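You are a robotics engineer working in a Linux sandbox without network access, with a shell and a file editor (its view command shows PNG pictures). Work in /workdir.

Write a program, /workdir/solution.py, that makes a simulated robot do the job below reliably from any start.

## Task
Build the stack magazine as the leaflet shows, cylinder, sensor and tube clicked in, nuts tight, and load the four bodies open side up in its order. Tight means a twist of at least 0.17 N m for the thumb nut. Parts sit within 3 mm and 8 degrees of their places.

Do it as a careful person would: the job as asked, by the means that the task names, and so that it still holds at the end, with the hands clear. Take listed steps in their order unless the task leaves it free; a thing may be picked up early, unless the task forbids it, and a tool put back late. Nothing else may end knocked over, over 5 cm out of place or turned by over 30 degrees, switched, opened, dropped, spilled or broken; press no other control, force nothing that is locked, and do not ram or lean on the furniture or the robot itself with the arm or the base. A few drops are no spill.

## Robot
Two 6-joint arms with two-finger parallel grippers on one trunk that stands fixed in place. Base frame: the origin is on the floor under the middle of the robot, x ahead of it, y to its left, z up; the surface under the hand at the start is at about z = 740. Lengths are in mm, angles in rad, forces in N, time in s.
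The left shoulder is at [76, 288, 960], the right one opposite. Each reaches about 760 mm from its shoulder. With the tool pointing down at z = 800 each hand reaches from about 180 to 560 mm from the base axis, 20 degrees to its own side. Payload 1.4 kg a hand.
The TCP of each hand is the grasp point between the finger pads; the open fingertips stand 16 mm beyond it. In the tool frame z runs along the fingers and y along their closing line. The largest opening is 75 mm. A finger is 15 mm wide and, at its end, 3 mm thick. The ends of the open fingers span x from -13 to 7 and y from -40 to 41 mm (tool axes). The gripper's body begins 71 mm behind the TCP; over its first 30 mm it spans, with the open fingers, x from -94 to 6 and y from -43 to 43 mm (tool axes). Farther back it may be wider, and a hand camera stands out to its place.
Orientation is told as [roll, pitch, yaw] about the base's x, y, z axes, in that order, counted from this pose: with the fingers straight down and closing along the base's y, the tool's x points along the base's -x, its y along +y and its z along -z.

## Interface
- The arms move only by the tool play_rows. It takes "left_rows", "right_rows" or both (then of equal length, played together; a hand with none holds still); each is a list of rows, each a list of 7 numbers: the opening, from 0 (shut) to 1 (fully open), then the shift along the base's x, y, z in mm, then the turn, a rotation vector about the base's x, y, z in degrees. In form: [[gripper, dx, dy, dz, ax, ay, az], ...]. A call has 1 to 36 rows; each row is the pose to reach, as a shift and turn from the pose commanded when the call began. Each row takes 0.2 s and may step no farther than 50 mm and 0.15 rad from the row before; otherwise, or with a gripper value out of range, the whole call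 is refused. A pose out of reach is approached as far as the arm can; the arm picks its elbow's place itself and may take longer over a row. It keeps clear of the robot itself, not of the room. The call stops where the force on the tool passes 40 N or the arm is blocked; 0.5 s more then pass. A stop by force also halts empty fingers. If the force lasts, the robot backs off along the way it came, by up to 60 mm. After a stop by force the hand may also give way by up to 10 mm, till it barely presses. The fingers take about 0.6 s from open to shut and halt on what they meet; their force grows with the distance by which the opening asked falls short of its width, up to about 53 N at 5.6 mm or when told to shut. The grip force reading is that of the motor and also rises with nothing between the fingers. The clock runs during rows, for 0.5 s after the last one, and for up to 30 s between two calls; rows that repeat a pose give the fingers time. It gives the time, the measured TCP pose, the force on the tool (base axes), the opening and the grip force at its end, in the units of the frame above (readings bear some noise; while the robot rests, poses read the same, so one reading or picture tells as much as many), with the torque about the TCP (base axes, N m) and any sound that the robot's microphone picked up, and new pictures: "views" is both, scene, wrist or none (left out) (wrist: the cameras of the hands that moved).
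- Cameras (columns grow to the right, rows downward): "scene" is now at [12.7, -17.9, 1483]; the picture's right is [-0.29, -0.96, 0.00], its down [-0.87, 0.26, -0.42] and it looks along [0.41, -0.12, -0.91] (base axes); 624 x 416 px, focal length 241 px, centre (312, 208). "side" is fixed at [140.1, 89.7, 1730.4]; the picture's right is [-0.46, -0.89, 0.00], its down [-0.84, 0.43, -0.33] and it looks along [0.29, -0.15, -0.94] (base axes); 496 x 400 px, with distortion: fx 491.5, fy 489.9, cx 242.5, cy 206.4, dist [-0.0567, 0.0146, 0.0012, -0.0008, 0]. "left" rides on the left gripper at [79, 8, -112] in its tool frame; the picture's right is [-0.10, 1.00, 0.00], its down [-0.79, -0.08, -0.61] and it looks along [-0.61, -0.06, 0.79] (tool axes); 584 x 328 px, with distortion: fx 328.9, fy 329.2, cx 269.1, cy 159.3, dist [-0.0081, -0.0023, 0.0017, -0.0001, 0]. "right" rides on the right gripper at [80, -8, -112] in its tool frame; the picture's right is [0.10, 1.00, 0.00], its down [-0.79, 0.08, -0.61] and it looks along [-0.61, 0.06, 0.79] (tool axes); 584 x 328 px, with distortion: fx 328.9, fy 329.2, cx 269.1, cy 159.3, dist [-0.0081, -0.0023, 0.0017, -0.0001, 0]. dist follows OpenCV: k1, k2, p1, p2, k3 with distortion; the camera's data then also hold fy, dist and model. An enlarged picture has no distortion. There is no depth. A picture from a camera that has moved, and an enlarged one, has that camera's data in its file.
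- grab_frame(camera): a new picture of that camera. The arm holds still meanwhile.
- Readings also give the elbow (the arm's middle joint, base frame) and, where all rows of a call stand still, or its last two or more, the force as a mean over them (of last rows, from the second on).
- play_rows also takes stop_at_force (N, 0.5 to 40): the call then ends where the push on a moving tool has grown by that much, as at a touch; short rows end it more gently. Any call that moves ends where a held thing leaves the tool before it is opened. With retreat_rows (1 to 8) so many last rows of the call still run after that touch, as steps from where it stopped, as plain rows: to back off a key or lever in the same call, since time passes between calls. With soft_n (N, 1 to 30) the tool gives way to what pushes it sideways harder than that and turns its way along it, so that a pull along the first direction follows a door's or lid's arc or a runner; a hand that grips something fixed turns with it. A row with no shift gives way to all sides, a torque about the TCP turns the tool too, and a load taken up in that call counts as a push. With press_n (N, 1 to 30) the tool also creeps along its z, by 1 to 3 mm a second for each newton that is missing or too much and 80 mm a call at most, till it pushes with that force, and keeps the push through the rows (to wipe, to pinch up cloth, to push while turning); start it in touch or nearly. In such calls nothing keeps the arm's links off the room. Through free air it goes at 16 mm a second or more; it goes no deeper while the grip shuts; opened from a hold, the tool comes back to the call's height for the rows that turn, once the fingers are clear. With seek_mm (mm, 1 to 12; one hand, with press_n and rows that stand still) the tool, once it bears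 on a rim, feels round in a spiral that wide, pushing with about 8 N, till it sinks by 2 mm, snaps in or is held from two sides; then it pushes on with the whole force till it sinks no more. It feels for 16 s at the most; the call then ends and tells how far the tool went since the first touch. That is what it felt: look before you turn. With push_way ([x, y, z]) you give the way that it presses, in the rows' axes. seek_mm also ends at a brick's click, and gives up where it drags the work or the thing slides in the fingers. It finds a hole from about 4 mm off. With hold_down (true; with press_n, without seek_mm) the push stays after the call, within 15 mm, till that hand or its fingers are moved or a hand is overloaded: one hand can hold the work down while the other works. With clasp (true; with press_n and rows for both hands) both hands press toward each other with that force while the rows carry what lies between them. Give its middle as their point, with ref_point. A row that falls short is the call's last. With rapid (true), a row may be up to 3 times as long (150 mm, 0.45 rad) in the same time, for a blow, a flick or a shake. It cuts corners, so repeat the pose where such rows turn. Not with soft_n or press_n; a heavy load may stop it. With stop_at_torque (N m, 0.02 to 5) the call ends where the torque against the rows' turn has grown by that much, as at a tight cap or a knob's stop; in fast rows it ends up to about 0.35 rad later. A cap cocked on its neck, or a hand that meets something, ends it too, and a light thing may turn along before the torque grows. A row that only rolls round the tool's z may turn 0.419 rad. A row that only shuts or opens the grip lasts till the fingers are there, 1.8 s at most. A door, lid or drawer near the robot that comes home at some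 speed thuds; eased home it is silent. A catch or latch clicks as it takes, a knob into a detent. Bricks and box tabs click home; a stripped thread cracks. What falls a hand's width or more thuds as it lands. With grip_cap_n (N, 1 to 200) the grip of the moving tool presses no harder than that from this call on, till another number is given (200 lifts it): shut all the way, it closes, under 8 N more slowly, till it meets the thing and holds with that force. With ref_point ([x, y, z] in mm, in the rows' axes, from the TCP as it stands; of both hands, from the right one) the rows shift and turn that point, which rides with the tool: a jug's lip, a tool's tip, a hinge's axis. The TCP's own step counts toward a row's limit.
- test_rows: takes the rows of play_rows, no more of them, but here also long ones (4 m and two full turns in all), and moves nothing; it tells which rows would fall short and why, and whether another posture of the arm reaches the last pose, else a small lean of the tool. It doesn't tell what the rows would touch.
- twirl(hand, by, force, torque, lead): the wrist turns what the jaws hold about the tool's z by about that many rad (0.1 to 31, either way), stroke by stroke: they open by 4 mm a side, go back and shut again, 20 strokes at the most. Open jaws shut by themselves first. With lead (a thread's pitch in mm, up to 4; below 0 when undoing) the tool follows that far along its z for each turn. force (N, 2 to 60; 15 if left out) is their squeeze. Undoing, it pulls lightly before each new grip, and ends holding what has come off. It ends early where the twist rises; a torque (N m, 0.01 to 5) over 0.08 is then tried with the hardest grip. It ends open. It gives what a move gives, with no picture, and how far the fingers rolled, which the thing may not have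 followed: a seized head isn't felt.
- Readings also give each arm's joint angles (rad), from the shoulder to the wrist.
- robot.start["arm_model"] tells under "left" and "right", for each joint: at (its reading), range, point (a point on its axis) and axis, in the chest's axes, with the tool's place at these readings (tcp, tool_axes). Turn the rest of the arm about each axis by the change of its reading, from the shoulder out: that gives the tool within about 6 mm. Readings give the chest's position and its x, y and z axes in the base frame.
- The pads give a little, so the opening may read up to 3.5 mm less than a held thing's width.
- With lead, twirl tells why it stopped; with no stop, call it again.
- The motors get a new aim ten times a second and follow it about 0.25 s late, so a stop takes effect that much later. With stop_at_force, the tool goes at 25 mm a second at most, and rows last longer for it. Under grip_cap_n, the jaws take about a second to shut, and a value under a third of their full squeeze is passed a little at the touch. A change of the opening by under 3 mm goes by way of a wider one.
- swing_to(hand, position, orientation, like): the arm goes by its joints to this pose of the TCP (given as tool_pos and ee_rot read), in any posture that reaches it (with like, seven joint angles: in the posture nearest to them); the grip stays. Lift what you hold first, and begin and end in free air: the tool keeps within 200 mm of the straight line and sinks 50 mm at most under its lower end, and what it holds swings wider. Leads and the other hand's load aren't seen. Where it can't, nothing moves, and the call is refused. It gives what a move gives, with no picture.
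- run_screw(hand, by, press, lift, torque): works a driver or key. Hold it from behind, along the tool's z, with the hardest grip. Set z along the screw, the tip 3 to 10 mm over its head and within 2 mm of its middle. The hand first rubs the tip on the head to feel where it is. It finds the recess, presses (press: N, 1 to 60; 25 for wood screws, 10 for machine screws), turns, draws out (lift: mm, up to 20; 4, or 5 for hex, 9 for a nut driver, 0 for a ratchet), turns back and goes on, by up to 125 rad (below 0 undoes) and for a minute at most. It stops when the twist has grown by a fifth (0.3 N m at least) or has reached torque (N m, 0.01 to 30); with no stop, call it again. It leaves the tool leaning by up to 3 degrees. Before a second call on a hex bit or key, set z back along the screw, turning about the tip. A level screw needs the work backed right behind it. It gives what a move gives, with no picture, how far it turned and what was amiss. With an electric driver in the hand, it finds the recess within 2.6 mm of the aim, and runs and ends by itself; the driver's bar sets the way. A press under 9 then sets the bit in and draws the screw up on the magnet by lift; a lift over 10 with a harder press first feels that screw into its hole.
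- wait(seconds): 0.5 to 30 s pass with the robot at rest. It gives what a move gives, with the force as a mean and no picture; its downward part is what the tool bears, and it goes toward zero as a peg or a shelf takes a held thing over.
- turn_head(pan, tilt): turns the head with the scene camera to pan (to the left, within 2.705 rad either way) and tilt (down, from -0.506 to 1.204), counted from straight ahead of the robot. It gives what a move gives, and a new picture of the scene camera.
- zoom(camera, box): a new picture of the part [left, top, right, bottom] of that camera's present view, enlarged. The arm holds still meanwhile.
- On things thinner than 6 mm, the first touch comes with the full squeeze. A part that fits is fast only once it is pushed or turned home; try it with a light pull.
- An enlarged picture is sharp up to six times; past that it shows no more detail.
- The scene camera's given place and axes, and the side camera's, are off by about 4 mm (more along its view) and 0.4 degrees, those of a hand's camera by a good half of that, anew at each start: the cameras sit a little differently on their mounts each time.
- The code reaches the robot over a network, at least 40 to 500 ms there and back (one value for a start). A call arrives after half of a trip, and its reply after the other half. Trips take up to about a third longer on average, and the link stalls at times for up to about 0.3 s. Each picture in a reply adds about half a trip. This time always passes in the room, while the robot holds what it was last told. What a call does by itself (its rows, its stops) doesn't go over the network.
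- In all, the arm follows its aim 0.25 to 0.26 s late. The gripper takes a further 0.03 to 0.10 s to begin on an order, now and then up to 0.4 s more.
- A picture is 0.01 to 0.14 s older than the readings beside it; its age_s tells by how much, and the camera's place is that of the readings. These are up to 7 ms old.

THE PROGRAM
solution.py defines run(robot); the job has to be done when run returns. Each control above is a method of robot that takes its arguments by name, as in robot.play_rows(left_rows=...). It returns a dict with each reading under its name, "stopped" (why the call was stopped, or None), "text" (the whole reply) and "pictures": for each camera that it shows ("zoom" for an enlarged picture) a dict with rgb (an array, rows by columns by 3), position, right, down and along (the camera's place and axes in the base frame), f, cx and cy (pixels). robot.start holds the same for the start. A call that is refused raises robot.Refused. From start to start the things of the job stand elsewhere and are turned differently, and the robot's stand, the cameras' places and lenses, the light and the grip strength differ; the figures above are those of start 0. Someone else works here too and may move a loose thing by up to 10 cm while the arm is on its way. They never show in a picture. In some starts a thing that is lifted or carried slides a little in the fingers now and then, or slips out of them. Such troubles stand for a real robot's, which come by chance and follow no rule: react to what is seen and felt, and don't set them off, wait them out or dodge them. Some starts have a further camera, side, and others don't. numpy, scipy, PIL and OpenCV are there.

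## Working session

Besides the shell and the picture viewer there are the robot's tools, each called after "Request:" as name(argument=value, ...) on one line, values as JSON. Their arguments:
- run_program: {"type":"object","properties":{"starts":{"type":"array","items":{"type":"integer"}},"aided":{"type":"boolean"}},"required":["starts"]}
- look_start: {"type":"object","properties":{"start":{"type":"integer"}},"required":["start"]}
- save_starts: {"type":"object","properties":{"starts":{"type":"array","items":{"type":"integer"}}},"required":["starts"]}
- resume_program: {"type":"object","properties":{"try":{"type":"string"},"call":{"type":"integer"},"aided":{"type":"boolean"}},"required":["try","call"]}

Start 0 reads:
t: 0.0
left_tool_pos: [325.5, 78.6, 960.3]
left_ee_rot: [0.002, -0.005, -0.002]
left_wrist_force: [-0.6, 1.1, 0.8]
left_moment: [0.02, 0.0, -0.01]
left_gripper_width: 75.2
left_gripper_force: 0.1
left_joint angles: [0.623, 0.419, 0.0, 1.393, 1.326, 1.574, 0.621]
left_elbow: [166.9, 227.0, 1201.1]
right_tool_pos: [358.1, -306.6, 960.5]
right_ee_rot: [0.003, -0.005, 0.004]
right_wrist_force: [0.0, 0.8, 0.3]
right_moment: [-0.01, 0.0, 0.0]
right_gripper_width: 74.9
right_gripper_force: 0.0
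right_joint angles: [-0.021, 0.265, 0.0, 1.602, 1.269, 1.567, -0.024]
right_elbow: [149.1, -302.9, 1213.9]
chest position: [-0.0, 0.1, 960.0]
chest axes: [[1.0, -0.0002, 0.0], [0.0002, 1.0, 0.0], [0.0, 0.0, 1.0]]
head pan, tilt: [-0.297, 1.133]
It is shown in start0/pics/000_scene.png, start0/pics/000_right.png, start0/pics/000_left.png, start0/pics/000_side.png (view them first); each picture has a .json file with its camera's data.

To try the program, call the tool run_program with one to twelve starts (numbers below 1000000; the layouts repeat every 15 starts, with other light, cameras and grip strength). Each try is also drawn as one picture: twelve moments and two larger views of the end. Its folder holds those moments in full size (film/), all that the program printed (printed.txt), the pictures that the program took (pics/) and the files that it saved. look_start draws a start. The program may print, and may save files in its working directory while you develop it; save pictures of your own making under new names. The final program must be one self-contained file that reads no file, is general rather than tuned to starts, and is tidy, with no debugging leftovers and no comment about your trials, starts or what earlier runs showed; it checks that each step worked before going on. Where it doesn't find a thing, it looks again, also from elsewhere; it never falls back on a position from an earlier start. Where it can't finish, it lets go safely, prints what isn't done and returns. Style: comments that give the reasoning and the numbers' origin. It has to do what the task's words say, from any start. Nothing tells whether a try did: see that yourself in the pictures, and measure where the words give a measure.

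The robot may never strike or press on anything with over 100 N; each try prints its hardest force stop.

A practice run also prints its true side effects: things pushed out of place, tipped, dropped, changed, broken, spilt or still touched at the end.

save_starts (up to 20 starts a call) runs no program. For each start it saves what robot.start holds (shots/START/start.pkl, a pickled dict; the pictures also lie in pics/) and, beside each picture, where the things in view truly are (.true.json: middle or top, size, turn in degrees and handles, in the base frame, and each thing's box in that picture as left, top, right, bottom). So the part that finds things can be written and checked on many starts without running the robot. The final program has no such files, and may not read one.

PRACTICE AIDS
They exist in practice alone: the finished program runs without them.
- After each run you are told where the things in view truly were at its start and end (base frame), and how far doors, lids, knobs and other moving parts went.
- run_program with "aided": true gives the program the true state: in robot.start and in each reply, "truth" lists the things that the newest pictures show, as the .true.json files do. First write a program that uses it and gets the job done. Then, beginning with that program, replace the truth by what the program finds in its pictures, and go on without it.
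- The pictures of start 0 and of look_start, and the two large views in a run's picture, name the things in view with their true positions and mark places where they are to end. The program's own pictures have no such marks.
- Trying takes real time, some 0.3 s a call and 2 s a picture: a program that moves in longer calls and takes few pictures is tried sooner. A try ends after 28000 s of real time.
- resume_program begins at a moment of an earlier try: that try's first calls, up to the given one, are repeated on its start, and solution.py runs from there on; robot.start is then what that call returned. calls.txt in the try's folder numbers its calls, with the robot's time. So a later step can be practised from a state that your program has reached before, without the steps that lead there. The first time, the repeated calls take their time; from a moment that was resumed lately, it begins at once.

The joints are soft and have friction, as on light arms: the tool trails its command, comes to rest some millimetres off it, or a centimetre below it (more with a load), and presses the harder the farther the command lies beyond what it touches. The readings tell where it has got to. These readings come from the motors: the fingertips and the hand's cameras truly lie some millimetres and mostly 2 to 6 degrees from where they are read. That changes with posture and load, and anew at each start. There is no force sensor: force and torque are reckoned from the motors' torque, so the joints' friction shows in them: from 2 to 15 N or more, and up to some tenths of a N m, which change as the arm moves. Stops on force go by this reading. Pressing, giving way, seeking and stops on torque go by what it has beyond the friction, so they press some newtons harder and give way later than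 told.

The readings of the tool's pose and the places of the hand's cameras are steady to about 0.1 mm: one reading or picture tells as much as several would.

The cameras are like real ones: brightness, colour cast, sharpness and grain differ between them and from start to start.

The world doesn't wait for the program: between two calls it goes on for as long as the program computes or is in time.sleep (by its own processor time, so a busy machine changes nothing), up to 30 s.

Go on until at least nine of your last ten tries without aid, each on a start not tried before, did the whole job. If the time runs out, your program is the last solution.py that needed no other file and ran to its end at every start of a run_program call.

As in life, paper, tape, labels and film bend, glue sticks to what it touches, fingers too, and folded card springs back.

```bash
cd /workdir; ls -laR . | head -50; cat start0/pics/*.json | head -200; nproc; free -g; python3 -V
```

```text
.:
total 16
drwxr-xr-x  4 agent agent 4096 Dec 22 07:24 .
drwxr-xr-x 22 root  root  4096 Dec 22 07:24 ..
drwxr-xr-x  2 agent agent 4096 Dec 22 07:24 pics
drwxr-xr-x  3 agent agent 4096 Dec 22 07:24 start0

./pics:
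total 8
drwxr-xr-x 2 agent agent 4096 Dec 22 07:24 .
drwxr-xr-x 4 agent agent 4096 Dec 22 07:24 ..

./start0:
total 12
drwxr-xr-x 3 agent agent 4096 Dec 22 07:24 .
drwxr-xr-x 4 agent agent 4096 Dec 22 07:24 ..
drwxr-xr-x 2 agent agent 4096 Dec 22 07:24 pics

./start0/pics:
total 1104
drwxr-xr-x 2 agent agent   4096 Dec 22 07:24 .
drwxr-xr-x 3 agent agent   4096 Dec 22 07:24 ..
-rw-r--r-- 1 agent agent    274 Jan  1  1970 000_left.json
-rw-r--r-- 1 agent agent 229288 Jan  1  1970 000_left.png
-rw-r--r-- 1 agent agent    276 Jan  1  1970 000_right.json
-rw-r--r-- 1 agent agent 234839 Jan  1  1970 000_right.png
-rw-r--r-- 1 agent agent    195 Jan  1  1970 000_scene.json
-rw-r--r-- 1 agent agent 348844 Jan  1  1970 000_scene.png
-rw-r--r-- 1 agent agent    274 Jan  1  1970 000_side.json
-rw-r--r-- 1 agent agent 285811 Jan  1  1970 000_side.png
{"position": [245.2, 86.9, 1071.5], "right": [0.0993, 0.9951, 0.0016], "down": [0.7829, -0.0791, 0.6171], "along": [0.6142, -0.06, -0.7869], "f": 328.9, "cx": 269.1, "cy": 159.3, "fy": 329.2, "dist": [-0.0081, -0.0023, 0.0017, -0.0001, 0], "model": "radial", "age_s": 0.131}{"position": [278.1, -315.5, 1071.9], "right": [-0.1011, 0.9949, 0.0037], "down": [0.7822, 0.0772, 0.6183], "along": [0.6148, 0.0653, -0.786], "f": 328.9, "cx": 269.1, "cy": 159.3, "fy": 329.2, "dist": [-0.0081, -0.0023, 0.0017, -0.0001, 0], "model": "radial", "age_s": 0.131}{"position": [12.7, -17.9, 1483.0], "right": [-0.2922, -0.9564, 0.0], "down": [-0.8657, 0.2645, -0.425], "along": [0.4064, -0.1242, -0.9052], "f": 241.0, "cx": 312.0, "cy": 208.0, "age_s": 0.137}{"position": [140.1, 89.7, 1730.4], "right": [-0.4597, -0.8881, 0.0], "down": [-0.8392, 0.4345, -0.3271], "along": [0.2905, -0.1504, -0.945], "f": 491.5, "cx": 242.5, "cy": 206.4, "fy": 489.9, "dist": [-0.0567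, 0.0146, 0.0012, -0.0008, 0], "model": "radial", "age_s": 0.131}2
               total        used        free      shared  buff/cache   available
Mem:               3           0           3           0           0           3
Swap:              0           0           0
Python 3.13.15
```

View /workdir/start0/pics/000_scene.png

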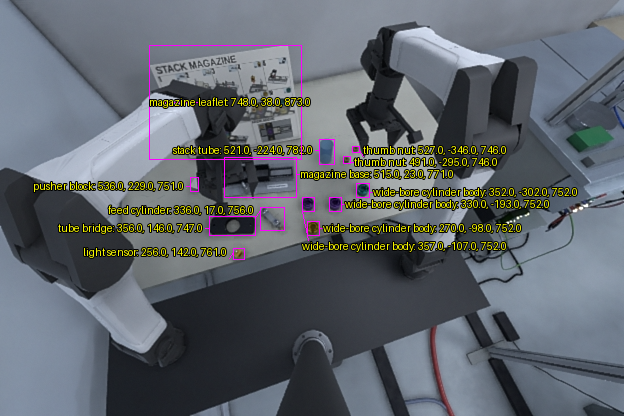

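View /workdir/start0/pics/000_right.png

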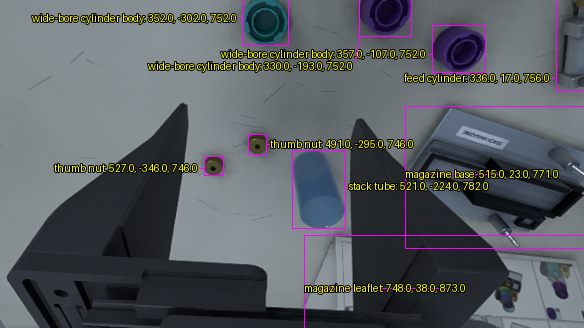

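View /workdir/start0/pics/000_left.png

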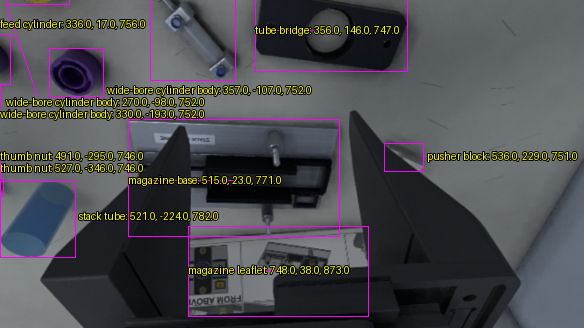

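View /workdir/start0/pics/000_side.png

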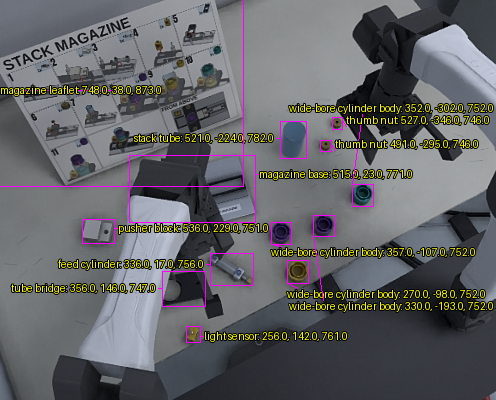

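Request:
save_starts(starts=[0,1,2,3,4,5,6,7,8,9,10,11,12,13,14])

```text
shots/0: start.pkl, pics/000_scene.true.json, pics/000_right.true.json, pics/000_left.true.json, pics/000_side.true.json
shots/1: start.pkl, pics/000_scene.true.json, pics/000_right.true.json, pics/000_left.true.json, pics/000_side.true.json
shots/2: start.pkl, pics/000_scene.true.json, pics/000_right.true.json, pics/000_left.true.json, pics/000_side.true.json
shots/3: start.pkl, pics/000_scene.true.json, pics/000_right.true.json, pics/000_left.true.json, pics/000_side.true.json
shots/4: start.pkl, pics/000_scene.true.json, pics/000_right.true.json, pics/000_left.true.json, pics/000_side.true.json
shots/5: start.pkl, pics/000_scene.true.json, pics/000_right.true.json, pics/000_left.true.json, pics/000_side.true.json
shots/6: start.pkl, pics/000_scene.true.json, pics/000_right.true.json, pics/000_left.true.json, pics/000_side.true.json
shots/7: start.pkl, pics/000_scene.true.json, pics/000_right.true.json, pics/000_left.true.json, pics/000_side.true.json
shots/8: start.pkl, pics/000_scene.true.json, pics/000_right.true.json, pics/000_left.true.json, pics/000_side.true.json
shots/9: start.pkl, pics/000_scene.true.json, pics/000_right.true.json, pics/000_left.true.json, pics/000_side.true.json
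shots/10: start.pkl, pics/000_scene.true.json, pics/000_right.true.json, pics/000_left.true.json, pics/000_side.true.json
shots/11: start.pkl, pics/000_scene.true.json, pics/000_right.true.json, pics/000_left.true.json, pics/000_side.true.json
shots/12: start.pkl, pics/000_scene.true.json, pics/000_right.true.json, pics/000_left.true.json, pics/000_side.true.json
shots/13: start.pkl, pics/000_scene.true.json, pics/000_right.true.json, pics/000_left.true.json, pics/000_side.true.json
shots/14: start.pkl, pics/000_scene.true.json, pics/000_right.true.json, pics/000_left.true.json, pics/000_side.true.json
```

```bash
cd /workdir; python3 -c "
import pickle,pprint,numpy as np
s=pickle.load(open('shots/0/start.pkl','rb'))
for k,v in s.items():
    if k=='pictures':
        for c,p in v.items(): print(c,{a:(b.shape if a=='rgb' else b) for a,b in p.items()})
    else: print(k,':',v)
"; cat shots/0/pics/000_scene.true.json; pip list 2>/dev/null
```

```text
stopped : None
text : t: 0.0
left_tool_pos: [325.5, 78.6, 960.3]
left_ee_rot: [0.002, -0.005, -0.002]
left_wrist_force: [-0.6, 1.1, 0.8]
left_moment: [0.02, 0.0, -0.01]
left_gripper_width: 75.2
left_gripper_force: 0.1
left_joint angles: [0.623, 0.419, 0.0, 1.393, 1.326, 1.574, 0.621]
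left_elbow: [166.9, 227.0, 1201.1]
right_tool_pos: [358.1, -306.6, 960.5]
right_ee_rot: [0.003, -0.005, 0.004]
right_wrist_force: [0.0, 0.8, 0.3]
right_moment: [-0.01, 0.0, 0.0]
right_gripper_width: 74.9
right_gripper_force: 0.0
right_joint angles: [-0.021, 0.265, 0.0, 1.602, 1.269, 1.567, -0.024]
right_elbow: [149.1, -302.9, 1213.9]
chest position: [-0.0, 0.1, 960.0]
chest axes: [[1.0, -0.0002, 0.0], [0.0002, 1.0, 0.0], [0.0, 0.0, 1.0]]
head pan, tilt: [-0.297, 1.133]
t : 0.0
left_tool_pos : [325.5, 78.6, 960.3]
left_ee_rot : [0.002, -0.005, -0.002]
left_wrist_force : [-0.6, 1.1, 0.8]
left_moment : [0.02, 0.0, -0.01]
left_gripper_width : 75.2
left_gripper_force : 0.1
left_joint angles : [0.623, 0.419, 0.0, 1.393, 1.326, 1.574, 0.621]
left_elbow : [166.9, 227.0, 1201.1]
right_tool_pos : [358.1, -306.6, 960.5]
right_ee_rot : [0.003, -0.005, 0.004]
right_wrist_force : [0.0, 0.8, 0.3]
right_moment : [-0.01, 0.0, 0.0]
right_gripper_width : 74.9
right_gripper_force : 0.0
right_joint angles : [-0.021, 0.265, 0.0, 1.602, 1.269, 1.567, -0.024]
right_elbow : [149.1, -302.9, 1213.9]
chest position : [-0.0, 0.1, 960.0]
chest axes : [[1.0, -0.0002, 0.0], [0.0002, 1.0, 0.0], [0.0, 0.0, 1.0]]
head pan, tilt : [-0.297, 1.133]
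scene {'position': array([  12.7,  -17.9, 1483. ]), 'right': array([-0.2922, -0.9564,  0.    ]), 'down': array([-0.8657,  0.2645, -0.425 ]), 'along': array([ 0.4064, -0.1242, -0.9052]), 'f': 241.0, 'cx': 312.0, 'cy': 208.0, 'age_s': 0.137, 'rgb': (416, 624, 3)}
right {'position': array([ 278.1, -315.5, 1071.9]), 'right': array([-0.1011,  0.9949,  0.0037]), 'down': array([0.7822, 0.0772, 0.6183]), 'along': array([ 0.6148,  0.0653, -0.786 ]), 'f': 328.9, 'cx': 269.1, 'cy': 159.3, 'fy': 329.2, 'dist': array([-0.0081, -0.0023,  0.0017, -0.0001,  0.    ]), 'model': 'radial', 'age_s': 0.131, 'rgb': (328, 584, 3)}
left {'position': array([ 245.2,   86.9, 1071.5]), 'right': array([0.0993, 0.9951, 0.0016]), 'down': array([ 0.7829, -0.0791,  0.6171]), 'along': array([ 0.6142, -0.06  , -0.7869]), 'f': 328.9, 'cx': 269.1, 'cy': 159.3, 'fy': 329.2, 'dist': array([-0.0081, -0.0023,  0.0017, -0.0001,  0.    ]), 'model': 'radial', 'age_s': 0.131, 'rgb': (328, 584, 3)}
side {'position': array([ 140.1,   89.7, 1730.4]), 'right': array([-0.4597, -0.8881,  0.    ]), 'down': array([-0.8392,  0.4345, -0.3271]), 'along': array([ 0.2905, -0.1504, -0.945 ]), 'f': 491.5, 'cx': 242.5, 'cy': 206.4, 'fy': 489.9, 'dist': array([-0.0567,  0.0146,  0.0012, -0.0008,  0.    ]), 'model': 'radial', 'age_s': 0.131, 'rgb': (400, 496, 3)}
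arm_model : {'left': {'at': [0.62273, 0.41888, 0.0, 1.3933, 1.32575, 1.57446, 0.62064], 'range': [[-2.58309, 3.01942], [-1.53589, 2.05949], [0.0, 0.0], [0.03491, 3.05433], [-1.53589, 1.53589], [0.03491, 3.10669], [-2.05949, 2.05949]], 'point': [[60.0, 300.0, -40.9], [76.2, 288.3, 0.0], [76.2, 288.3, 0.0], [163.5, 225.7, 241.2], [368.3, 78.5, 240.8], [400.6, 55.4, 167.0], [368.7, 78.4, 131.5]], 'axis': [[0.0, 0.0, -1.0], [0.5833, 0.8122, 0.0], [0.0, 0.0, 0.0], [0.5833, 0.8122, 0.0], [0.5833, 0.8122, 0.0], [0.8122, -0.5833, 0.0035], [-0.005, -0.0009, 1.0]], 'slides': [False, False, False, False, False, False, False], 'tcp': [325.4, 78.6, 0.3], 'tool_axes': [[-1.0, 0.0021, -0.005], [0.0021, 1.0, 0.0009], [0.005, 0.0009, -1.0]]}, 'right': {'at': [-0.02094, 0.26477, 0.0, 1.60134, 1.26955, 1.56643, -0.02426], 'range': [[-2.58309, 3.01942], [-1.53589, 2.05949], [0.0, 0.0], [0.03491, 3.05433], [-1.53589, 1.53589], [0.03491, 3.10669], [-2.05949, 2.05949]], 'point': [[60.0, -300.0, -40.9], [80.0, -300.4, 0.0], [80.0, -300.4, 0.0], [149.1, -301.8, 254.8], [400.9, -307.1, 240.9], [440.8, -308.0, 167.1], [401.5, -307.0, 131.6]], 'axis': [[0.0, 0.0, 1.0], [0.0209, 0.9998, 0.0], [0.0, 0.0, 0.0], [0.0209, 0.9998, 0.0], [0.0209, 0.9998, 0.0], [-0.9998, 0.0209, -0.0059], [0.006, 0.0042, -1.0]], 'slides': [False, False, False, False, False, False, False], 'tcp': [358.3, -306.6, 0.3], 'tool_axes': [[-1.0, -0.0034, -0.006], [-0.0034, 1.0, 0.0042], [0.006, 0.0042, -1.0]]}}
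{"time_s": 0.0, "things": [{"name": "magazine base", "centre": [515.0, 23.0, 771.0], "size": [244.0, 140.0, 63.0], "yaw": -102.0, "tilt": 0, "foot_top_z": [740.0, 803.0], "box": [224, 157, 296, 197]}, {"name": "pusher block", "centre": [536.0, 229.0, 751.0], "size": [54.0, 40.0, 22.0], "yaw": -124.0, "tilt": 0, "foot_top_z": [740.0, 762.0], "box": [190, 177, 198, 191]}, {"name": "tube bridge", "centre": [356.0, 146.0, 747.0], "size": [56.0, 140.0, 14.0], "yaw": 164.0, "tilt": 0, "foot_top_z": [740.0, 754.0], "box": [209, 216, 255, 235]}, {"name": "wide-bore cylinder body", "centre": [357.0, -107.0, 752.0], "size": [40.0, 40.0, 25.0], "yaw": -95.0, "tilt": 0, "foot_top_z": [740.0, 765.0], "box": [302, 197, 314, 211]}, {"name": "wide-bore cylinder body", "centre": [270.0, -98.0, 752.0], "size": [40.0, 40.0, 25.0], "yaw": 69.0, "tilt": 0, "foot_top_z": [740.0, 765.0], "box": [307, 221, 319, 235]}, {"name": "wide-bore cylinder body", "centre": [352.0, -302.0, 752.0], "size": [40.0, 40.0, 25.0], "yaw": -130.0, "tilt": 0, "foot_top_z": [740.0, 765.0], "box": [356, 183, 369, 197]}, {"name": "wide-bore cylinder body", "centre": [330.0, -193.0, 752.0], "size": [40.0, 40.0, 25.0], "yaw": 10.0, "tilt": 0, "foot_top_z": [740.0, 765.0], "box": [329, 197, 341, 211]}, {"name": "feed cylinder", "centre": [336.0, 17.0, 756.0], "size": [95.0, 22.0, 32.0], "yaw": 29.0, "tilt": 0, "foot_top_z": [740.0, 772.0], "box": [260, 207, 284, 230]}, {"name": "light sensor", "centre": [256.0, 142.0, 761.0], "size": [24.0, 16.0, 42.0], "yaw": -49.0, "tilt": 0, "foot_top_z": [740.0, 782.0], "box": [233, 248, 244, 259]}, {"name": "thumb nut", "centre": [527.0, -346.0, 746.0], "size": [22.0, 21.0, 12.0], "yaw": -159.0, "tilt": 0, "foot_top_z": [740.0, 752.0], "box": [352, 146, 359, 152]}, {"name": "thumb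 nut", "centre": [491.0, -295.0, 746.0], "size": [22.0, 21.0, 12.0], "yaw": 17.0, "tilt": 0, "foot_top_z": [740.0, 752.0], "box": [343, 156, 350, 163]}, {"name": "stack tube", "centre": [521.0, -224.0, 782.0], "size": [48.0, 48.0, 84.0], "yaw": 147.0, "tilt": 0, "foot_top_z": [740.0, 824.0], "box": [319, 139, 334, 164]}, {"name": "magazine leaflet", "centre": [748.0, 38.0, 873.0], "size": [420.0, 193.0, 265.0], "yaw": -94.0, "tilt": 0, "foot_top_z": [740.0, 1005.0], "box": [149, 45, 301, 159]}]}
```

View /tmp/m0.png

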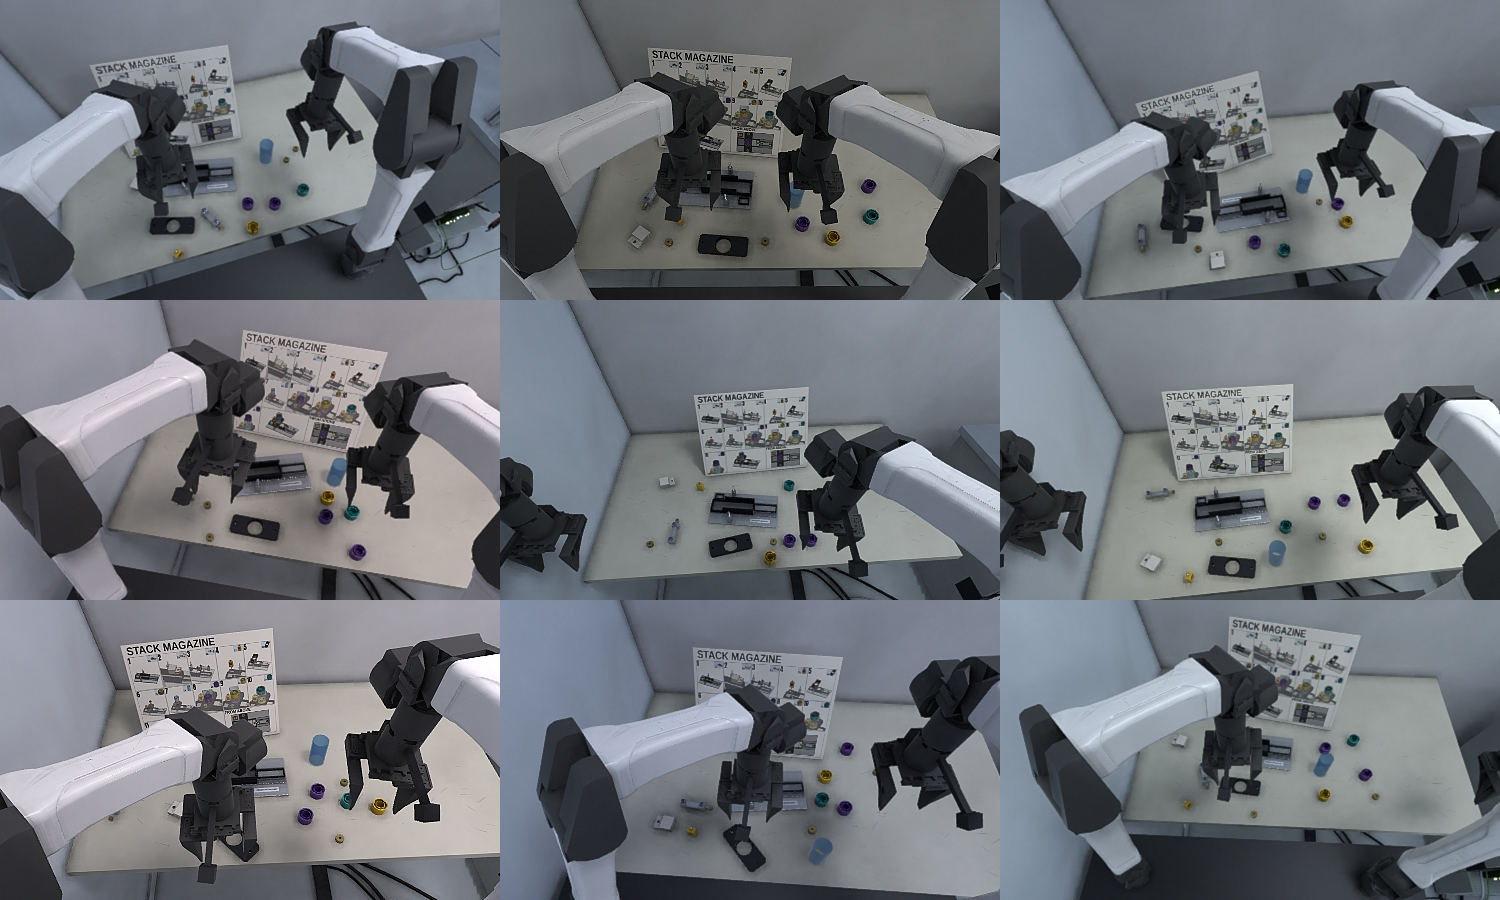

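View /tmp/m1.png

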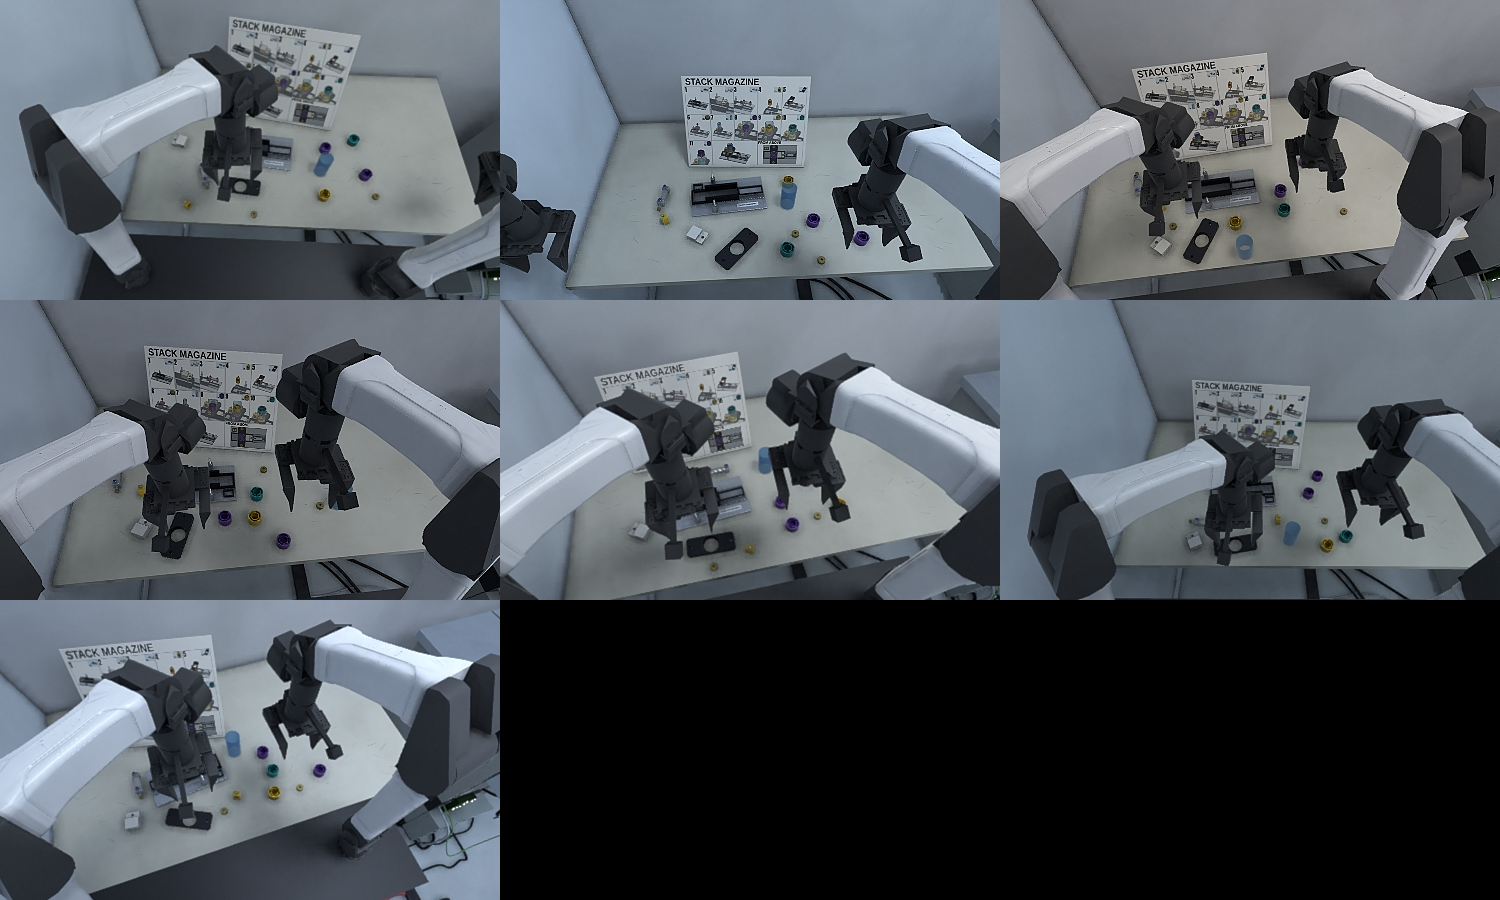

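Request:
look_start(start=1)

```text
t: 0.0
left_tool_pos: [313.0, 116.1, 961.4]
left_ee_rot: [-0.007, 0.0, -0.004]
left_wrist_force: [-1.0, -0.2, 0.0]
left_moment: [-0.02, 0.02, 0.0]
left_gripper_width: 75.0
left_gripper_force: 0.2
left_joint angles: [0.552, 0.295, 0.0, 1.56, 1.285, 1.566, 0.55]
left_elbow: [141.2, 247.6, 1213.4]
right_tool_pos: [309.6, -125.0, 961.5]
right_ee_rot: [0.005, -0.002, 0.002]
right_wrist_force: [-0.2, -0.3, 0.0]
right_moment: [0.0, 0.01, 0.01]
right_gripper_width: 75.0
right_gripper_force: 0.0
right_joint angles: [0.536, 0.265, 0.0, 1.597, 1.276, 1.567, 0.534]
right_elbow: [136.1, -254.9, 1215.5]
chest position: [-0.2, 0.1, 959.9]
chest axes: [[1.0, -0.0002, 0.0], [0.0002, 1.0, 0.0], [0.0, 0.0, 1.0]]
head pan, tilt: [-0.005, 1.07]
pictures: runs/002_start1/pics/000_scene.png, runs/002_start1/pics/000_right.png, runs/002_start1/pics/000_left.png, runs/002_start1/pics/000_side.png
```

```bash
cd /workdir; cat > solution.py <<'EOF'
import numpy as np, pickle
from PIL import Image
def proj(p,X):
    d=np.array(X,float)-p['position']
    z=d@p['along']
    return p['cx']+p['f']*(d@p['right'])/z, p['cy']+p['f']*(d@p['down'])/z
def run(robot):
    s=robot.start
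    r=robot.swing_to(hand='right',position=[300,-480,1000],orientation=[0,0,0])
    print(r['text'])
    r=robot.turn_head(pan=0.03,tilt=0.8)
    print(r['text'])
    print(r.keys())
    T=r['truth']
    print(T)
    p=r['pictures']['scene']
    things=T if isinstance(T,list) else T['things']
    L=[t for t in things if 'leaflet' in t['name']]
    c=L[0]['centre'] if L else [850,50,873]
    u,v=proj(p,c)
    z=robot.zoom(camera='scene',box=[u-85,v-60,u+85,v+60])
    print(z['text'], {k:(a.shape if k=='rgb' else a) for k,a in z['pictures']['zoom'].items()})
    for du in (-45,0,45):
        for dv in (-25,25):
            robot.zoom(camera='scene',box=[u+du-33,v+dv-27,u+du+33,v+dv+27])
    for t in things:
        u,v=proj(p,t['centre'])
        h=max(t['size'])*0.7*p['f']/np.linalg.norm(np.array(t['centre'])-p['position'])
        h=max(h,12)
        if 'leaflet' in t['name']: continue
        z=robot.zoom(camera='scene',box=[u-h*1.2,v-h*.8,u+h*1.2,v+h*.8])
        print(t['name'], z['text'], z['pictures']['zoom']['rgb'].shape)
EOF
```

```text
(no output)
```

Request:
run_program(starts=[9], aided=true)

```text
start 9: the program ran to its end; ended at 9 s after 21 calls; force stops 0; side effects: none; picture: runs/003_start9/film.png
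truly, at the start (base frame, mm): magazine base middle [633.0, 49.0, 771.0], turned -85.0 degrees; pusher block middle [480.0, 141.0, 751.0], turned -119.0 degrees; tube bridge middle [432.0, 22.0, 747.0], turned -134.0 degrees; wide-bore cylinder body middle [514.0, -218.0, 752.0], turned -138.0 degrees; wide-bore cylinder body middle [677.0, -159.0, 752.0], turned 76.0 degrees; wide-bore cylinder body middle [417.0, -124.0, 752.0], turned -90.0 degrees; wide-bore cylinder body middle [443.0, -351.0, 752.0], turned 81.0 degrees; feed cylinder middle [626.0, 265.0, 756.0], turned -9.0 degrees; light sensor middle [541.0, 245.0, 761.0], turned 28.0 degrees; thumb nut middle [381.0, -219.0, 746.0], turned -29.0 degrees; thumb nut middle [472.0, -156.0, 746.0], turned -3.0 degrees; stack tube middle [592.0, -146.0, 782.0], turned 140.0 degrees
truly, at the end (base frame, mm): magazine base middle [633.0, 49.0, 771.0], turned -85.0 degrees; pusher block middle [480.0, 141.0, 751.0], turned -119.0 degrees; tube bridge middle [432.0, 22.0, 747.0], turned -134.0 degrees; wide-bore cylinder body middle [514.0, -218.0, 752.0], turned -138.0 degrees; wide-bore cylinder body middle [677.0, -159.0, 752.0], turned 76.0 degrees; wide-bore cylinder body middle [417.0, -124.0, 752.0], turned -90.0 degrees; wide-bore cylinder body middle [443.0, -351.0, 752.0], turned 81.0 degrees; feed cylinder middle [626.0, 265.0, 756.0], turned -9.0 degrees; light sensor middle [541.0, 245.0, 761.0], turned 28.0 degrees; thumb nut middle [381.0, -219.0, 746.0], turned -29.0 degrees; thumb nut middle [472.0, -156.0, 746.0], turned -3.0 degrees; stack tube middle [592.0, -146.0, 782.0], turned 140.0 degrees
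': [514.0, -218.0, 752.0], 'size': [40.0, 40.0, 25.0], 'yaw': -138.0, 'tilt': 0, 'foot_top_z': [740.0, 765.0]}, {'name': 'wide-bore cylinder body', 'centre': [677.0, -159.0, 752.0], 'size': [40.0, 40.0, 25.0], 'yaw': 76.0, 'tilt': 0, 'foot_top_z': [740.0, 765.0]}, {'name': 'wide-bore cylinder body', 'centre': [417.0, -124.0, 752.0], 'size': [40.0, 40.0, 25.0], 'yaw': -90.0, 'tilt': 0, 'foot_top_z': [740.0, 765.0]}, {'name': 'wide-bore cylinder body', 'centre': [443.0, -351.0, 752.0], 'size': [40.0, 40.0, 25.0], 'yaw': 81.0, 'tilt': 0, 'foot_top_z': [740.0, 765.0]}, {'name': 'feed cylinder', 'centre': [626.0, 265.0, 756.0], 'size': [95.0, 22.0, 32.0], 'yaw': -9.0, 'tilt': 0, 'foot_top_z': [740.0, 772.0]}, {'name': 'light sensor', 'centre': [541.0, 245.0, 761.0], 'size': [24.0, 16.0, 42.0], 'yaw': 28.0, 'tilt': 0, 'foot_top_z': [740.0, 782.0]}, {'name': 'thumb nut', 'centre': [381.0, -219.0, 746.0], 'size': [22.0, 21.0, 12.0], 'yaw': -29.0, 'tilt': 0, 'foot_top_z': [740.0, 752.0]}, {'name': 'thumb nut', 'centre': [472.0, -156.0, 746.0], 'size': [22.0, 21.0, 12.0], 'yaw': -3.0, 'tilt': 0, 'foot_top_z': [740.0, 752.0]}, {'name': 'stack tube', 'centre': [592.0, -146.0, 782.0], 'size': [48.0, 48.0, 84.0], 'yaw': 140.0, 'tilt': 0, 'foot_top_z': [740.0, 824.0]}]
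3.47 times; it has an f, cx and cy of its own {'position': array([  35.5,    2.3, 1507. ]), 'right': array([ 0.0286, -0.9996,  0.    ]), 'down': array([-0.7165, -0.0205, -0.6973]), 'along': array([ 0.697 ,  0.02  , -0.7168]), 'f': 996.0, 'cx': 335.6, 'cy': 347.0, 'age_s': 0.077, 'rgb': (416, 624, 3)}
magazine base 5.03 times; it has an f, cx and cy of its own (416, 624, 3)
pusher block 16.00 times; it has an f, cx and cy of its own (416, 624, 3)
tube bridge 7.91 times; it has an f, cx and cy of its own (416, 624, 3)
wide-bore cylinder body 16.00 times; it has an f, cx and cy of its own (416, 624, 3)
wide-bore cylinder body 16.00 times; it has an f, cx and cy of its own (416, 624, 3)
wide-bore cylinder body 16.00 times; it has an f, cx and cy of its own (416, 624, 3)
wide-bore cylinder body 16.00 times; it has an f, cx and cy of its own (416, 624, 3)
feed cylinder 13.51 times; it has an f, cx and cy of its own (416, 624, 3)
light sensor 16.00 times; it has an f, cx and cy of its own (416, 624, 3)
thumb nut 16.00 times; it has an f, cx and cy of its own (416, 624, 3)
thumb nut 16.00 times; it has an f, cx and cy of its own (416, 624, 3)
stack tube 14.25 times; it has an f, cx and cy of its own (416, 624, 3)
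```

```bash
cd /workdir; ls -R runs/003_start9; cat runs/003_start9/calls.txt; cut -c1-300 runs/003_start9/printed.txt | head -60
```

```text
runs/003_start9:
calls.txt
film
film.png
pics
printed.txt
solution.py

runs/003_start9/film:
00_0s.png
01_0s.png
02_3s.png
03_3s.png
04_3s.png
05_3s.png
06_8s.png
07_8s.png
08_8s.png
09_8s.png
10_9s.png
11_9s.png

runs/003_start9/pics:
000_left.json
000_left.png
000_right.json
000_right.png
000_scene.json
000_scene.png
000_side.json
000_side.png
002_scene.json
002_scene.png
003_zoom.json
003_zoom.png
004_zoom.json
004_zoom.png
005_zoom.json
005_zoom.png
006_zoom.json
006_zoom.png
007_zoom.json
007_zoom.png
008_zoom.json
008_zoom.png
009_zoom.json
009_zoom.png
010_zoom.json
010_zoom.png
011_zoom.json
011_zoom.png
012_zoom.json
012_zoom.png
013_zoom.json
013_zoom.png
014_zoom.json
014_zoom.png
015_zoom.json
015_zoom.png
016_zoom.json
016_zoom.png
017_zoom.json
017_zoom.png
018_zoom.json
018_zoom.png
020_zoom.json
020_zoom.png
021_zoom.json
021_zoom.png
022_zoom.json
022_zoom.png
1 1.3 s swing_to
2 2.6 s turn_head
3 2.9 s zoom
4 3.2 s zoom
5 3.6 s zoom
6 3.9 s zoom
7 4.2 s zoom
8 4.5 s zoom
9 4.9 s zoom
10 5.2 s zoom
11 5.7 s zoom
12 5.9 s zoom
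13 6.3 s zoom
14 6.6 s zoom
15 6.9 s zoom
16 7.2 s zoom
17 7.5 s zoom
18 7.9 s zoom
19 8.2 s zoom
20 8.5 s zoom
21 8.8 s zoom
t: 1.3
left_tool_pos: [295.4, 405.1, 959.6]
left_ee_rot: [0.009, -0.002, 0.002]
left_wrist_force: [-0.1, -0.4, -0.1]
left_moment: [0.03, 0.01, -0.02]
left_gripper_width: 75.3
left_gripper_force: 0.1
left_joint angles: [-0.356, 0.099, 0.0, 1.801, 1.236, 1.58, -0.353]
left_elbow: [101.4, 317.9, 1222.1]
right_tool_pos: [300.6, -481.1, 999.5]
right_ee_rot: [-0.007, -0.003, 0.0]
right_wrist_force: [-1.4, 0.7, -0.4]
right_moment: [-0.05, 0.01, -0.07]
right_gripper_width: 75.1
right_gripper_force: 0.2
right_joint angles: [-0.564, 0.248, 0.0, 1.468, 1.419, 1.574, -0.565]
right_elbow: [133.3, -342.5, 1216.6]
chest position: [-0.1, 0.1, 960.0]
chest axes: [[1.0, -0.0001, 0.0], [0.0001, 1.0, 0.0], [0.0, 0.0, 1.0]]
head pan, tilt: [-0.044, 0.934]
t: 2.6
left_tool_pos: [295.3, 405.3, 959.6]
left_ee_rot: [0.009, -0.002, 0.004]
left_wrist_force: [-0.5, -0.2, -0.2]
left_moment: [0.0, 0.03, 0.0]
left_gripper_width: 75.3
left_gripper_force: 0.0
left_joint angles: [-0.356, 0.099, 0.0, 1.801, 1.236, 1.58, -0.353]
left_elbow: [101.4, 317.9, 1222.1]
right_tool_pos: [299.9, -481.4, 999.9]
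right_ee_rot: [-0.006, -0.002, -0.002]
right_wrist_force: [-2.2, 0.4, -0.9]
right_moment: [-0.04, 0.01, -0.05]
right_gripper_width: 75.1
right_gripper_force: 0.1
right_joint angles: [-0.567, 0.248, 0.0, 1.464, 1.424, 1.574, -0.565]
right_elbow: [133.2, -346.6, 1214.4]
chest position: [-0.1, 0.1, 960.0]
chest axes: [[1.0, 0.0, 0.0], [0.0, 1.0, 0.0], [0.0, 0.0, 1.0]]
head pan, tilt: [0.028, 0.799]
dict_keys(['stopped', 'text', 't', 'left_tool_pos', 'left_ee_rot', 'left_wrist_force', 'left_moment', 'left_gripper_width', 'left_gripper_force', 'left_joint angles', 'left_elbow', 'right_tool_pos', 'right_ee_rot', 'right_wrist_force', 'right_moment', 'right_gripper_width', 'right_gripper_force', 'r
[{'name': 'magazine base', 'centre': [633.0, 49.0, 771.0], 'size': [244.0, 140.0, 63.0], 'yaw': -85.0, 'tilt': 0, 'foot_top_z': [740.0, 803.0]}, {'name': 'pusher block', 'centre': [480.0, 141.0, 751.0], 'size': [54.0, 40.0, 22.0], 'yaw': -119.0, 'tilt': 0, 'foot_top_z': [740.0, 762.0]}, {'name': 'tu
3.47 times; it has an f, cx and cy of its own {'position': array([  35.5,    2.3, 1507. ]), 'right': array([ 0.0286, -0.9996,  0.    ]), 'down': array([-0.7165, -0.0205, -0.6973]), 'along': array([ 0.697 ,  0.02  , -0.7168]), 'f': 996.0, 'cx': 335.6, 'cy': 347.0, 'age_s': 0.077, 'rgb': (416, 624, 3)
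magazine base 5.03 times; it has an f, cx and cy of its own (416, 624, 3)
pusher block 16.00 times; it has an f, cx and cy of its own (416, 624, 3)
tube bridge 7.91 times; it has an f, cx and cy of its own (416, 624, 3)
wide-bore cylinder body 16.00 times; it has an f, cx and cy of its own (416, 624, 3)
wide-bore cylinder body 16.00 times; it has an f, cx and cy of its own (416, 624, 3)
wide-bore cylinder body 16.00 times; it has an f, cx and cy of its own (416, 624, 3)
wide-bore cylinder body 16.00 times; it has an f, cx and cy of its own (416, 624, 3)
feed cylinder 13.51 times; it has an f, cx and cy of its own (416, 624, 3)
light sensor 16.00 times; it has an f, cx and cy of its own (416, 624, 3)
thumb nut 16.00 times; it has an f, cx and cy of its own (416, 624, 3)
thumb nut 16.00 times; it has an f, cx and cy of its own (416, 624, 3)
stack tube 14.25 times; it has an f, cx and cy of its own (416, 624, 3)
```

View /workdir/runs/003_start9/pics/003_zoom.png

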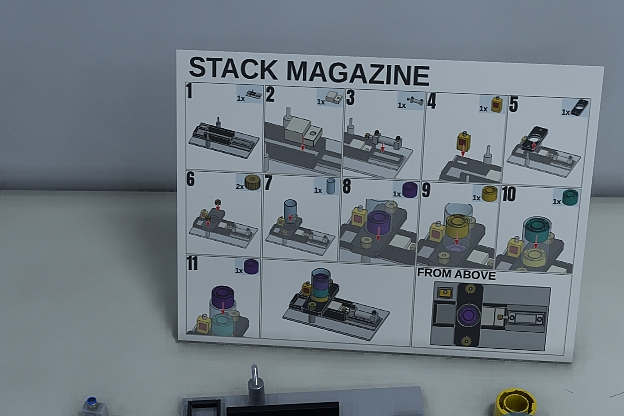

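```bash
cd /workdir; mkdir -p tools; cat > tools/mont.py <<'EOF'
import sys
from PIL import Image, ImageDraw
import os
out=sys.argv[1]; cols=int(sys.argv[2]); sc=float(sys.argv[3]); fs=sys.argv[4:]
ims=[Image.open(f).convert('RGB') for f in fs]
ims=[im.resize((int(im.width*sc),int(im.height*sc)),Image.LANCZOS) if sc!=1 else im for im in ims]
w=max(i.width for i in ims); h=max(i.height for i in ims)
rows=(len(ims)+cols-1)//cols
M=Image.new('RGB',(w*cols,h*rows))
d=ImageDraw.Draw(M)
for k,(im,f) in enumerate(zip(ims,fs)):
    M.paste(im,((k%cols)*w,(k//cols)*h)); d.text(((k%cols)*w+3,(k//cols)*h+2),os.path.basename(f)[:-4],fill=(255,255,0))
M.save(out)
EOF
P=runs/003_start9/pics; python3 tools/mont.py /tmp/a.png 3 1 $P/004_zoom.png $P/006_zoom.png $P/008_zoom.png $P/005_zoom.png $P/007_zoom.png $P/009_zoom.png;  python3 tools/mont.py /tmp/b.png 3 0.8 $P/010_zoom.png $P/011_zoom.png $P/012_zoom.png $P/013_zoom.png $P/014_zoom.png $P/017_zoom.png $P/018_zoom.png $P/020_zoom.png $P/022_zoom.png
```

```text
(no output)
```

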